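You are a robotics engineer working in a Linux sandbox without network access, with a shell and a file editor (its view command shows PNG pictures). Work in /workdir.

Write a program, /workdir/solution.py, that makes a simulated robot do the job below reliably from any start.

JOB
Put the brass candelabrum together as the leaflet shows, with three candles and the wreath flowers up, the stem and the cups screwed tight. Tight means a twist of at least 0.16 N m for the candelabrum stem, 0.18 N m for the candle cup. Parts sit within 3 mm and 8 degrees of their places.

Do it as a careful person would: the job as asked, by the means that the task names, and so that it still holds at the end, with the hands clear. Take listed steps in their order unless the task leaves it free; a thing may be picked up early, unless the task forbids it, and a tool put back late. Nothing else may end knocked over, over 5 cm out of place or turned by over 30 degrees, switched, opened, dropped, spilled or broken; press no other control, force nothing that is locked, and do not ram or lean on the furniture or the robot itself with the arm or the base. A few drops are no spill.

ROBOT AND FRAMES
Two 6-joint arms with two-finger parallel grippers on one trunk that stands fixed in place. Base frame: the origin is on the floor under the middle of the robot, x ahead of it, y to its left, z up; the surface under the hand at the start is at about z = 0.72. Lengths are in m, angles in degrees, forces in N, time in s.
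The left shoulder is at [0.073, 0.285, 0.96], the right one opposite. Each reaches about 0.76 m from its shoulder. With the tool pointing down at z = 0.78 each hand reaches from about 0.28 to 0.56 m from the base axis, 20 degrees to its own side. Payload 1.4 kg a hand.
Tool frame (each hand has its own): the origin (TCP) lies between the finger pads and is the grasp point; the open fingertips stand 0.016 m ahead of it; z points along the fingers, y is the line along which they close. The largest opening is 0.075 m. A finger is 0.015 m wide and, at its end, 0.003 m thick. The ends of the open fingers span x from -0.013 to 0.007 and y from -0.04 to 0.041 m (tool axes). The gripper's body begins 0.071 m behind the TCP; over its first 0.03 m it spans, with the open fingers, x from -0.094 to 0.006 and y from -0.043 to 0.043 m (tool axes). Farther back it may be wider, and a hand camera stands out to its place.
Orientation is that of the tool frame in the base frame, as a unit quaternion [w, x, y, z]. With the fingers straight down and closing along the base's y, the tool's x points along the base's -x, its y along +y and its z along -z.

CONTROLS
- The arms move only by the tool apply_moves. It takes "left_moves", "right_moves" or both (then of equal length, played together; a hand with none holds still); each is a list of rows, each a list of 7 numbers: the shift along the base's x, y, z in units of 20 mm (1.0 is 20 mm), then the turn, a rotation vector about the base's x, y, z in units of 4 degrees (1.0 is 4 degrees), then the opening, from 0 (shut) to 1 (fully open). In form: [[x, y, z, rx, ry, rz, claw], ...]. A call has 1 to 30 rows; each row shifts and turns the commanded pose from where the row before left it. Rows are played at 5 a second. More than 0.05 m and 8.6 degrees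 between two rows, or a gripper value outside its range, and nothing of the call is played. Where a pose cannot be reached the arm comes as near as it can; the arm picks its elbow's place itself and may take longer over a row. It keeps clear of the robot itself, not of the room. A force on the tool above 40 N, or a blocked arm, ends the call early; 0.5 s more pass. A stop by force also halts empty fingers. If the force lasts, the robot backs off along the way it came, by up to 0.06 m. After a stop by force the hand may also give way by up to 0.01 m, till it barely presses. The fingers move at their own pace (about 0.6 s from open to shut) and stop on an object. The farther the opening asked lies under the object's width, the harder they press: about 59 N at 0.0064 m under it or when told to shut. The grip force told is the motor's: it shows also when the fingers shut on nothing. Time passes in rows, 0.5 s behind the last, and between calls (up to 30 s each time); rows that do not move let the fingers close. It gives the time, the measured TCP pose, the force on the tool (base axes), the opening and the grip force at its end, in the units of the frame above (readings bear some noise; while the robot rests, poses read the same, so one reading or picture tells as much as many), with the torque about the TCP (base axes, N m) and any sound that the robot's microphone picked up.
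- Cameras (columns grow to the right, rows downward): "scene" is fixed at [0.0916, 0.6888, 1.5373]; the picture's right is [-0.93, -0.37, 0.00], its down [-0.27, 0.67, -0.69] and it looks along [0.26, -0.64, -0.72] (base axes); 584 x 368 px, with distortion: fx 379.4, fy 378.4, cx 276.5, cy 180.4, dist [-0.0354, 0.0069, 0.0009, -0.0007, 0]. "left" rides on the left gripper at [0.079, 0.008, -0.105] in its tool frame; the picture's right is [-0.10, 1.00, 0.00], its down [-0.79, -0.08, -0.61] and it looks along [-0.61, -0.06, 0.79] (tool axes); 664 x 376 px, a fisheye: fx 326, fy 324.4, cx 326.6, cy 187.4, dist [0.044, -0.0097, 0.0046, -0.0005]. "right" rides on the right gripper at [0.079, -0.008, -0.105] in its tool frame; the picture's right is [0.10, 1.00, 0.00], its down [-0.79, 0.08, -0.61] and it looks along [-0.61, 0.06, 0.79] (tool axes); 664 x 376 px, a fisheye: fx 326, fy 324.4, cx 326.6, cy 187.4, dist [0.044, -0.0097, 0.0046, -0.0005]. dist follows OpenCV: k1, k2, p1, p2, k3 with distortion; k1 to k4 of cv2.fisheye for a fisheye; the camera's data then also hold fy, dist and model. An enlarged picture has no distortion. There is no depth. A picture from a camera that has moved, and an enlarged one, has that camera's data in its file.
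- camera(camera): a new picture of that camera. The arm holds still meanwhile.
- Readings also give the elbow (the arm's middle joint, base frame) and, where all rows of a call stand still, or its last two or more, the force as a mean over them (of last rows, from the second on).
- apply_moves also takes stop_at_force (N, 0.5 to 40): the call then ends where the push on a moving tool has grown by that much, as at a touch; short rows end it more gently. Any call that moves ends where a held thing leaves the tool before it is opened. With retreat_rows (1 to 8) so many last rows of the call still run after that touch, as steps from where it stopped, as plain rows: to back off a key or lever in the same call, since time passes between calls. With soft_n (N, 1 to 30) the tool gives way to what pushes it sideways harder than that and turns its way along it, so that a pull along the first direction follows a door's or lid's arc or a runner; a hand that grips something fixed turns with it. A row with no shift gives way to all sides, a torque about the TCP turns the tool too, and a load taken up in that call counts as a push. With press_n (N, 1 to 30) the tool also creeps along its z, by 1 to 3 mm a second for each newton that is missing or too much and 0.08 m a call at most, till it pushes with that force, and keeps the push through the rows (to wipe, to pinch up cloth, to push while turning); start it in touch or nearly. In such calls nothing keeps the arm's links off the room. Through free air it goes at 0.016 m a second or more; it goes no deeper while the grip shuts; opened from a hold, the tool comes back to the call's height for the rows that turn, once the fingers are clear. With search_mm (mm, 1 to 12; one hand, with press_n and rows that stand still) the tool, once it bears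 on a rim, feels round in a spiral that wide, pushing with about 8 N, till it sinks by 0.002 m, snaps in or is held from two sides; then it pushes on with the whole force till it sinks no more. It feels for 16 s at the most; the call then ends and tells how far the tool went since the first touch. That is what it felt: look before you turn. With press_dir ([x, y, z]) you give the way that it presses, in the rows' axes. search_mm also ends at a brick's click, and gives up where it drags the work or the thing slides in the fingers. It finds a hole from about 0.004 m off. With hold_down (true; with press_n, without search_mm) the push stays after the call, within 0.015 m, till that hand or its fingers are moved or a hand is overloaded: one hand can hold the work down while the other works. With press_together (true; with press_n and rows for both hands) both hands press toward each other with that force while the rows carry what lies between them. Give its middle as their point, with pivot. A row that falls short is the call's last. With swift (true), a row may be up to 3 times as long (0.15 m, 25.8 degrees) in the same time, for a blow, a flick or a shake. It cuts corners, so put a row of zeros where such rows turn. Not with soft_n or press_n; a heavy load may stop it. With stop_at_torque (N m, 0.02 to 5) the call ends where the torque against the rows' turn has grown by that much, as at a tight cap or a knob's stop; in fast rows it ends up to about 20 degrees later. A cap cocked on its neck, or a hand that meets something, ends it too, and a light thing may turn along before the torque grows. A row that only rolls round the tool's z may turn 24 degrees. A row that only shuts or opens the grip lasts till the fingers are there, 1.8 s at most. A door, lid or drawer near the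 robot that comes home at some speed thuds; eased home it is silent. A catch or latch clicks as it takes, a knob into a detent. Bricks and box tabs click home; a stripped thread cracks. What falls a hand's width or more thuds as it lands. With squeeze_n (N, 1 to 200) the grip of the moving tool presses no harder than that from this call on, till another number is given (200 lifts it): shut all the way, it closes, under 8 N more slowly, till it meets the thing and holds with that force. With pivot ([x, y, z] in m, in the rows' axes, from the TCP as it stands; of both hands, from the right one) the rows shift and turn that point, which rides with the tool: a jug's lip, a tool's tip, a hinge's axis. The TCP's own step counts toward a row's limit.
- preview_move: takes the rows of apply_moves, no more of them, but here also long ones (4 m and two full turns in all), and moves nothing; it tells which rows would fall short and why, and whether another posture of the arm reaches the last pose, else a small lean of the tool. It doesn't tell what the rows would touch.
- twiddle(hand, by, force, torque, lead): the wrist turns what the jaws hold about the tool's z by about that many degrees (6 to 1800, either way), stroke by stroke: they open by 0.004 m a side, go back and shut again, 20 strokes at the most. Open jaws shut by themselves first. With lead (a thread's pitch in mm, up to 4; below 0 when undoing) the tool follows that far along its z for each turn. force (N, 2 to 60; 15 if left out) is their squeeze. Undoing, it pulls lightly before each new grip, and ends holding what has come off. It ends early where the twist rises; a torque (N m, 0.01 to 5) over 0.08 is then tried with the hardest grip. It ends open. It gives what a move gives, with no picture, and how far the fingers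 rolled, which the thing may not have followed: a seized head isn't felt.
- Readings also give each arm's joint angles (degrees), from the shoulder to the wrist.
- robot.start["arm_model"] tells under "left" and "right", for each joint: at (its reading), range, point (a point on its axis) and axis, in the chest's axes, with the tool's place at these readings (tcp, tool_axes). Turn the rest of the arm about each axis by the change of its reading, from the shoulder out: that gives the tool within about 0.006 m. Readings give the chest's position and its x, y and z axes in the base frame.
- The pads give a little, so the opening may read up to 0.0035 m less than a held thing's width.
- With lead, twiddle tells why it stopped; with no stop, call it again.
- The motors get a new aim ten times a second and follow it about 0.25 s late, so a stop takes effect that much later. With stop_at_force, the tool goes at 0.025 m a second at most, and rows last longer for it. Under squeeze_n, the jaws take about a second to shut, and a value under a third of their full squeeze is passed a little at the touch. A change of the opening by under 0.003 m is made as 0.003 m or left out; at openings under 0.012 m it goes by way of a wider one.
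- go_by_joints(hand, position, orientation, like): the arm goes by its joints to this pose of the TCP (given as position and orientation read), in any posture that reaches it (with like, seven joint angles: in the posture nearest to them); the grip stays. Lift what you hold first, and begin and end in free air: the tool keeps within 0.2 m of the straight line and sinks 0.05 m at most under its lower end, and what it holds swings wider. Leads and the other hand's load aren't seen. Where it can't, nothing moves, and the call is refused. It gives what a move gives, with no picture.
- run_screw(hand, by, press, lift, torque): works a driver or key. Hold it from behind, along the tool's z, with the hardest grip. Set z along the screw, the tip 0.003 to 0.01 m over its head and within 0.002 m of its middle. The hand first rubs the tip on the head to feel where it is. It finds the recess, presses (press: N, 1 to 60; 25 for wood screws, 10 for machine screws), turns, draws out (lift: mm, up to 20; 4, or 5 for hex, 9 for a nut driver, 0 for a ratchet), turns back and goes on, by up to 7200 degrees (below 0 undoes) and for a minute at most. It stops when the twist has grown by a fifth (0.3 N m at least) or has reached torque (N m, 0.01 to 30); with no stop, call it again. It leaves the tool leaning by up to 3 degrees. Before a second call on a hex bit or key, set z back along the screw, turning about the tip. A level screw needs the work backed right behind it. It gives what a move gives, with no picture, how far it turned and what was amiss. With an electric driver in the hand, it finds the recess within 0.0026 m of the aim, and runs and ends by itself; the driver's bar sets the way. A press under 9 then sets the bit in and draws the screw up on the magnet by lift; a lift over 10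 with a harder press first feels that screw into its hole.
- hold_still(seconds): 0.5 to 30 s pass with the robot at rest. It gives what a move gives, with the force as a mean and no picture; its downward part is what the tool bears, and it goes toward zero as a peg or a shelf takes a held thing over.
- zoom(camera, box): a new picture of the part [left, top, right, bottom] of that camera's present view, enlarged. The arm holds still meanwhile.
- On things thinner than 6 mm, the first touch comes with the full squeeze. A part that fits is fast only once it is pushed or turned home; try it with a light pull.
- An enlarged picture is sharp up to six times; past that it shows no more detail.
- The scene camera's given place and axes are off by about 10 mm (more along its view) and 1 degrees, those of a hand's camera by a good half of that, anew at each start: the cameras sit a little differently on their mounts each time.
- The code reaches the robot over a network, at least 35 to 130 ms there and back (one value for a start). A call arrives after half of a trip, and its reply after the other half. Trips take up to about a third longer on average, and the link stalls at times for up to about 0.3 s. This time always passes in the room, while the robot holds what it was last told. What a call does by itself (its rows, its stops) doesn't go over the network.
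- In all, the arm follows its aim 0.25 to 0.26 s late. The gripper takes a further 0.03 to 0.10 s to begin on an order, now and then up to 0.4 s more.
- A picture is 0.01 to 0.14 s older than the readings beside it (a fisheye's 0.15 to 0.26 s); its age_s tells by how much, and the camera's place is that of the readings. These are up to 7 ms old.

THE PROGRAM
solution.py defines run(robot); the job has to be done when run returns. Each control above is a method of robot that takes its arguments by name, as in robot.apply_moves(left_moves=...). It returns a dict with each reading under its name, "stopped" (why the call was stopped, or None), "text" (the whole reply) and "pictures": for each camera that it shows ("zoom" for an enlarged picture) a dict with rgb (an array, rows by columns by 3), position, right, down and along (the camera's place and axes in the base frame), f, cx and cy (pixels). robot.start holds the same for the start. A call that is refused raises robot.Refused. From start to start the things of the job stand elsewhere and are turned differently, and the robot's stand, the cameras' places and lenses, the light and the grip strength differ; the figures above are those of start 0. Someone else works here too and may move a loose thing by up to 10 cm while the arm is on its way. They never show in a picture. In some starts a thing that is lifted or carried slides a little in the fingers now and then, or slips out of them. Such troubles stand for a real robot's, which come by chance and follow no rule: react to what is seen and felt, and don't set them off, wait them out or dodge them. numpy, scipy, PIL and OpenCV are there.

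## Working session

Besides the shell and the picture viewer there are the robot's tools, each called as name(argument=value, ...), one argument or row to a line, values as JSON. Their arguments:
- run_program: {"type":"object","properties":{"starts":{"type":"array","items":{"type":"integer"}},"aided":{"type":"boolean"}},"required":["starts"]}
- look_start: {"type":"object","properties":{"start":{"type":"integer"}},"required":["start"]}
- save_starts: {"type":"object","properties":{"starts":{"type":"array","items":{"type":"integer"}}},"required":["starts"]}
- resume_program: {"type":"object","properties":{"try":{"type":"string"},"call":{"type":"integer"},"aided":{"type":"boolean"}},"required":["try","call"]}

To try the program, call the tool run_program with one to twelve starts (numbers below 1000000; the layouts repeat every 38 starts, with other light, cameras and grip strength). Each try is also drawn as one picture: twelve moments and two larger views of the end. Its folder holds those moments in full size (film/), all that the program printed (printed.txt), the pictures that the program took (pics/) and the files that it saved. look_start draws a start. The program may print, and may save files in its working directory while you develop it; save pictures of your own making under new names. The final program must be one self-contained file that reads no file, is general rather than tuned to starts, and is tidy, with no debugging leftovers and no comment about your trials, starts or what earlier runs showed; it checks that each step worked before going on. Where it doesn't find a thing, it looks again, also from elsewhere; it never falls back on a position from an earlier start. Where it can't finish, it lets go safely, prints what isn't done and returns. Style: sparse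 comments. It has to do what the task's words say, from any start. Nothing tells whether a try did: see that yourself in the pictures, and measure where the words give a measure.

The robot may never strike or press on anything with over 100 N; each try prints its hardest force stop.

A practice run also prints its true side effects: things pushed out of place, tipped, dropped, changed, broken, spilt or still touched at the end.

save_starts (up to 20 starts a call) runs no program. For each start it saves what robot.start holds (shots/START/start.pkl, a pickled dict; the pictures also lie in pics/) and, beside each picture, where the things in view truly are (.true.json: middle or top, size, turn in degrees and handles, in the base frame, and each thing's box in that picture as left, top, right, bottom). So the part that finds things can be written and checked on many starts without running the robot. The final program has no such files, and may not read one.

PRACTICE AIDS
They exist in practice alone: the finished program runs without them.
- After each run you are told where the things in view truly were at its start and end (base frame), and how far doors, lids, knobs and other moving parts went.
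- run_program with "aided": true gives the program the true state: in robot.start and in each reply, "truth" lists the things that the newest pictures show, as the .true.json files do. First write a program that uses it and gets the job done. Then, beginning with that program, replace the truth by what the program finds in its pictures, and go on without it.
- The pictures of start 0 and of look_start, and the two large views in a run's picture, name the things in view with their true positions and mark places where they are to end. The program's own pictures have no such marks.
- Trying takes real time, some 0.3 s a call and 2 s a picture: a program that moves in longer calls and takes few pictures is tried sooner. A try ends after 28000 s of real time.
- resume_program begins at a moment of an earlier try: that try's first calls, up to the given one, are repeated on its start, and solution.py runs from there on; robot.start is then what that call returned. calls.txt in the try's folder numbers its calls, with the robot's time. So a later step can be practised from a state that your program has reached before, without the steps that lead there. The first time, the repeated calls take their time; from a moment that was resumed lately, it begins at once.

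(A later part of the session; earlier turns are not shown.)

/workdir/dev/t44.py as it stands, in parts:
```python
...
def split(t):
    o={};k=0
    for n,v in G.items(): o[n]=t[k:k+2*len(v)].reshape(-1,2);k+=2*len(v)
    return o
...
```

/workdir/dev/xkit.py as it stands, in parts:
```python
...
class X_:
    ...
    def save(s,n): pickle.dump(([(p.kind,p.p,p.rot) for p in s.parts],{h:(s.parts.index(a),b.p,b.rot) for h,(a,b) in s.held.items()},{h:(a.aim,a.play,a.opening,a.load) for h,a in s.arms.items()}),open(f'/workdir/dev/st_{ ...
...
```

View /tmp/s1.png

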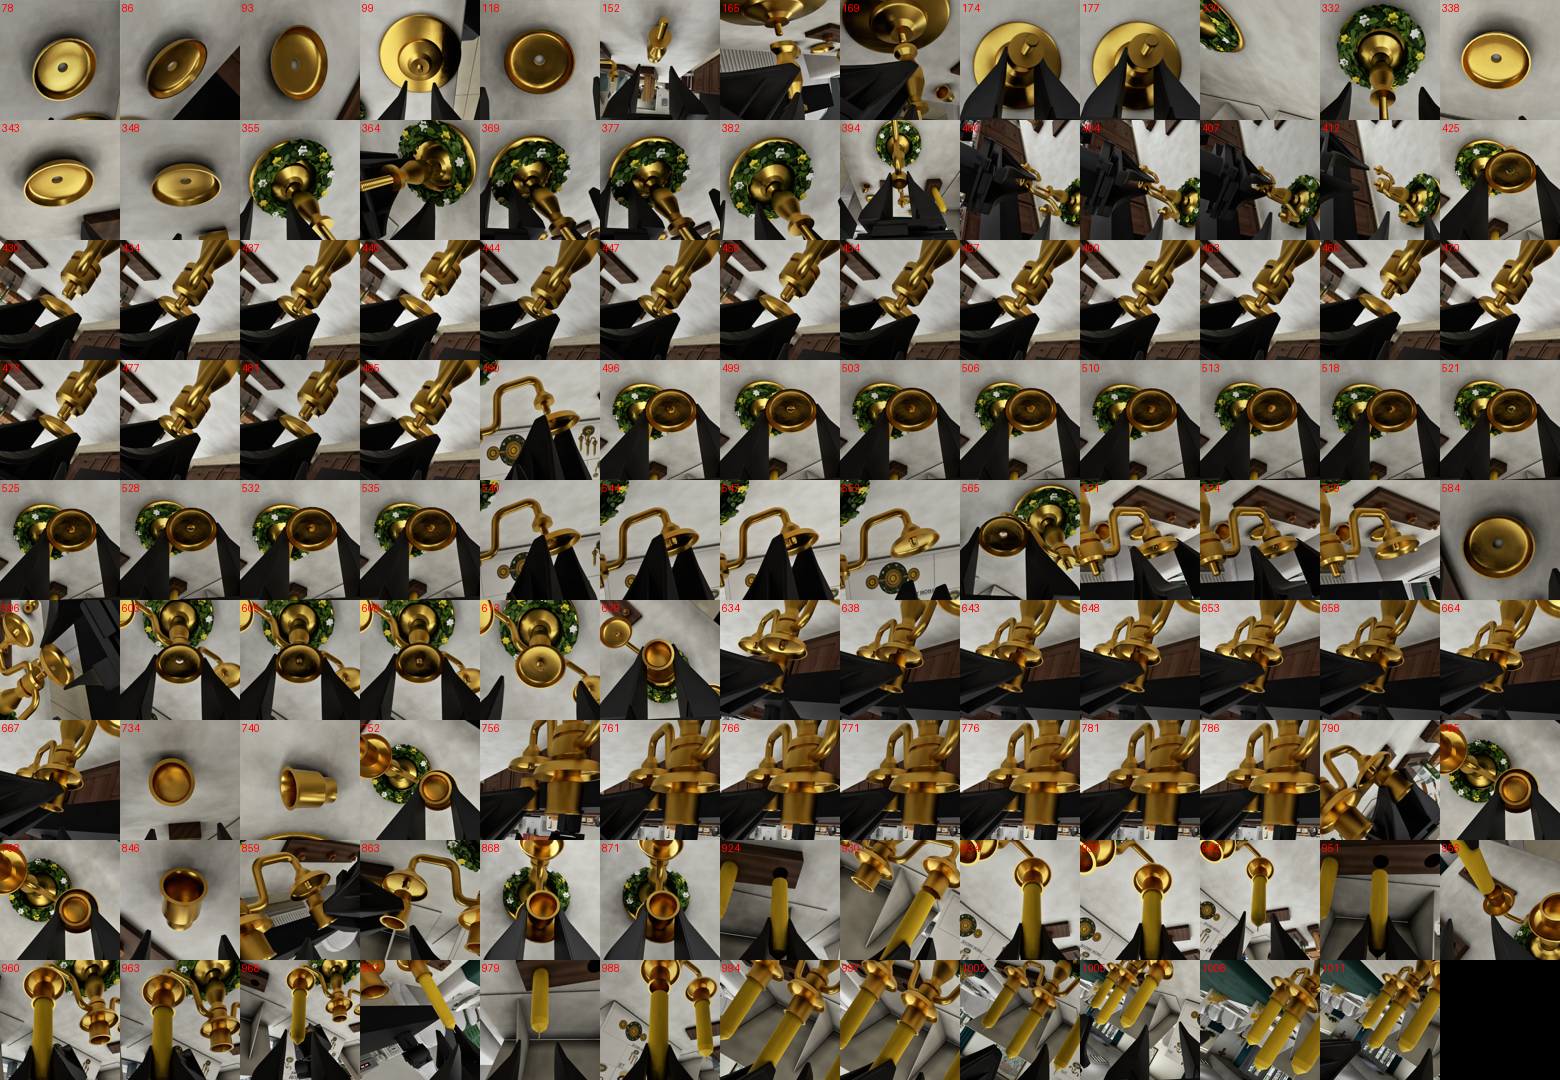

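View /tmp/s2.png

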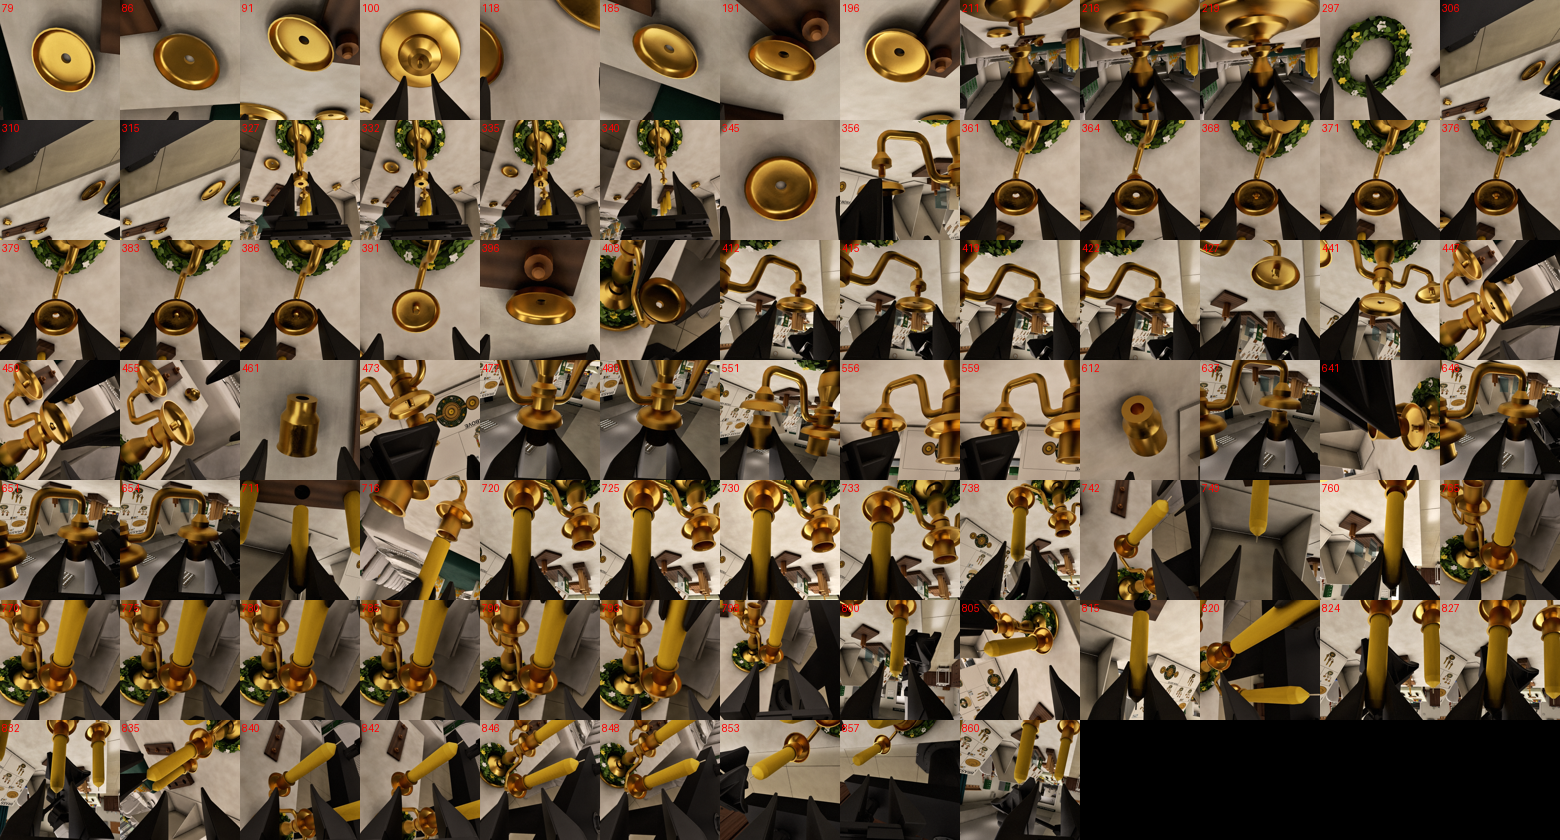

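```bash
cd /workdir && grep -n "\.look(" solution.py; python3 - <<'E'
import glob
from PIL import Image, ImageDraw
num=lambda f:int(f.split('/')[-1].split('_')[0])
rows=[]
for d in sorted(glob.glob('runs/079_*')+glob.glob('runs/080_*')):
    fs=sorted(glob.glob(d+'/pics/*.png'),key=num)
    calls=[l.split() for l in open(d+'/calls.txt')]
    cams=[int(c[0]) for c in calls if c[3]=='camera']
    groups=[]
    for n in cams:
        if groups and n-groups[-1][-1]<12:groups[-1].append(n)
        else:groups.append([n])
    zc=[int(c[0]) for c in calls if c[3]=='zoom'];zf=[f for f in fs if 'zoom' in f]
    print(d,[(g[0],g[-1],len(g)) for g in groups],len(zc)==len(zf))
    for g in groups[1:]:
        if len(g)>10:
            k=sum(z<g[0] for z in zc);rows.append((d[-4:],g[0],zf[max(k-4,0):k+2]))
W=130;out=Image.new('RGB',(W*12,W*((len(rows)+1)//2)))
for i,(s,n,fs) in enumerate(rows):
    for k,f in enumerate(fs):
        im=Image.open(f).convert('RGB');im.thumbnail((W,W));ImageDraw.Draw(im).text((2,2),f'{s} {num(f)}',fill='red');out.paste(im,((i%2*6+k)*W,i//2*W))
out.save('/tmp/s3.png')
E
```

```text
520:        views.append(arm.look())
1761:                    views.append(arm.look())
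runs/079_start1030 [(4, 59, 28), (327, 378, 25), (568, 619, 25)] True
runs/079_start1031 [(4, 59, 28), (425, 469, 22)] True
runs/079_start1032 [(4, 59, 28), (211, 235, 13), (390, 438, 24)] True
runs/079_start1033 [(4, 59, 28)] True
runs/079_start1034 [(4, 59, 28)] True
runs/079_start1035 [(4, 59, 28), (233, 286, 26)] True
runs/080_start1026 [(4, 59, 28), (285, 337, 26)] True
runs/080_start1027 [(4, 59, 28), (230, 284, 27)] True
runs/080_start1028 [(4, 59, 28)] True
runs/080_start1029 [(4, 59, 28), (91, 143, 26), (179, 233, 27)] True
runs/080_start1036 [(4, 59, 28), (100, 150, 25)] True
runs/080_start1037 [(4, 59, 28)] True
```

View /tmp/s3.png

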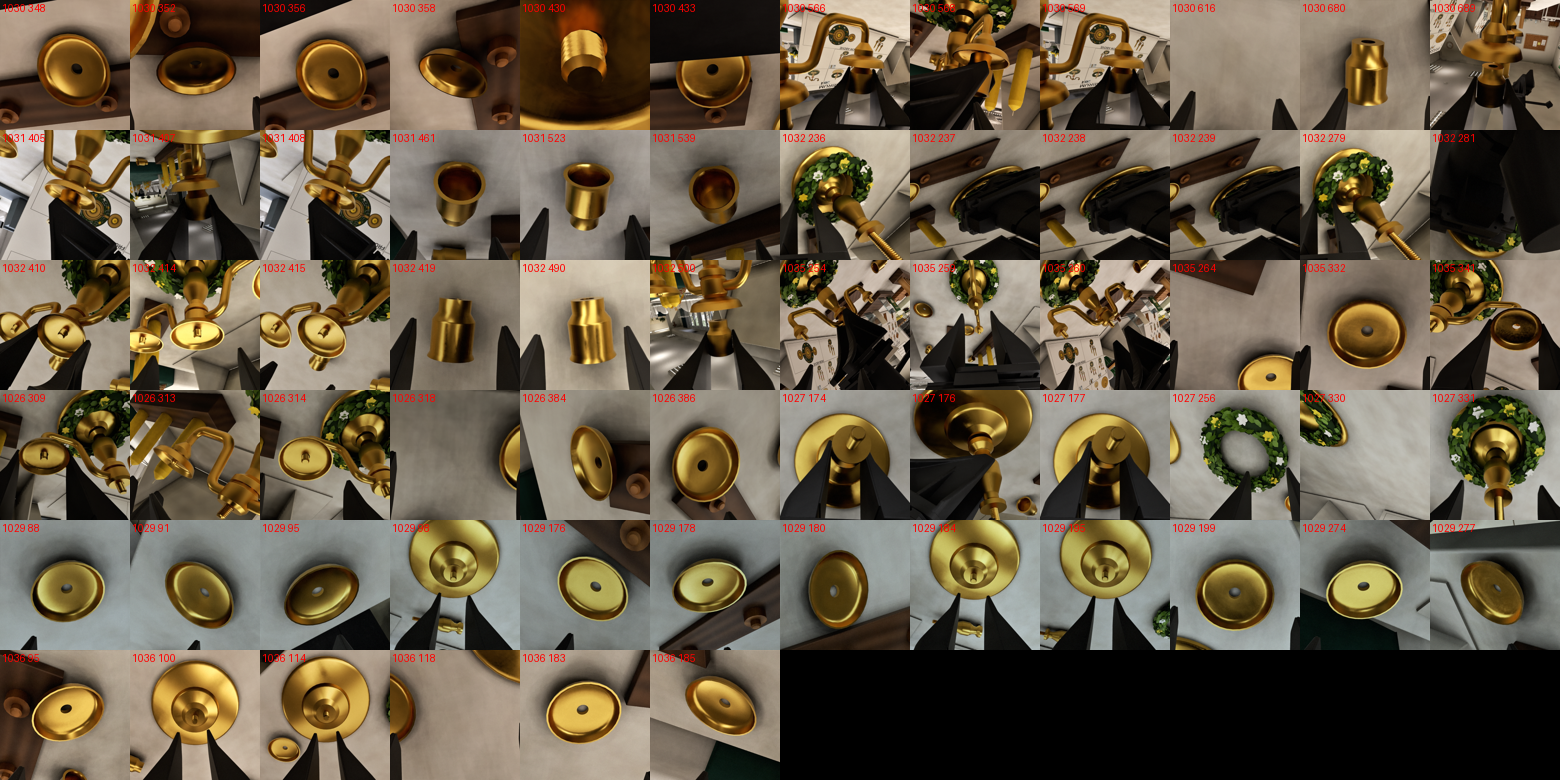

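```bash
cd /workdir && md5sum solution.py runs/080_start1029/solution.py runs/072_start1000/solution.py && grep -n "#" solution.py | head -20; grep -nc "log(\|keep(" solution.py; grep -n "log(\|keep(" solution.py
```

```text
5daeeff7035f2ac993237517b9675387  solution.py
5daeeff7035f2ac993237517b9675387  runs/080_start1029/solution.py
5daeeff7035f2ac993237517b9675387  runs/072_start1000/solution.py
75:# ---------------------------------------------------------------- arms
338:# ---------------------------------------------------------------- cameras
525:# ---------------------------------------------------------------- shapes
634:# ---------------------------------------------------------------- fitting outlines
832:# ---------------------------------------------------------------- keeping clear
1056:# ---------------------------------------------------------------- finding the things
1063:# Per kind and whether it lies: the height it rests at, the slices (mm) that show it, the step of the turns tried.
1070:DEPTH, WIDTH = 0.385, 0.85  # of the table's part that this job has
1327:# ---------------------------------------------------------------- handling
1337:TOPPLE = 28 * DEG  # a cup that stood on its head is let go at this slope and drops on its side
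1677:# ---------------------------------------------------------------- the job
1710:    # -- the room
1805:    # -- the candelabrum
1953:    # -- where to build
2004:    # -- fetching
2130:    # -- fitting together
2288:    # -- the whole
0
```

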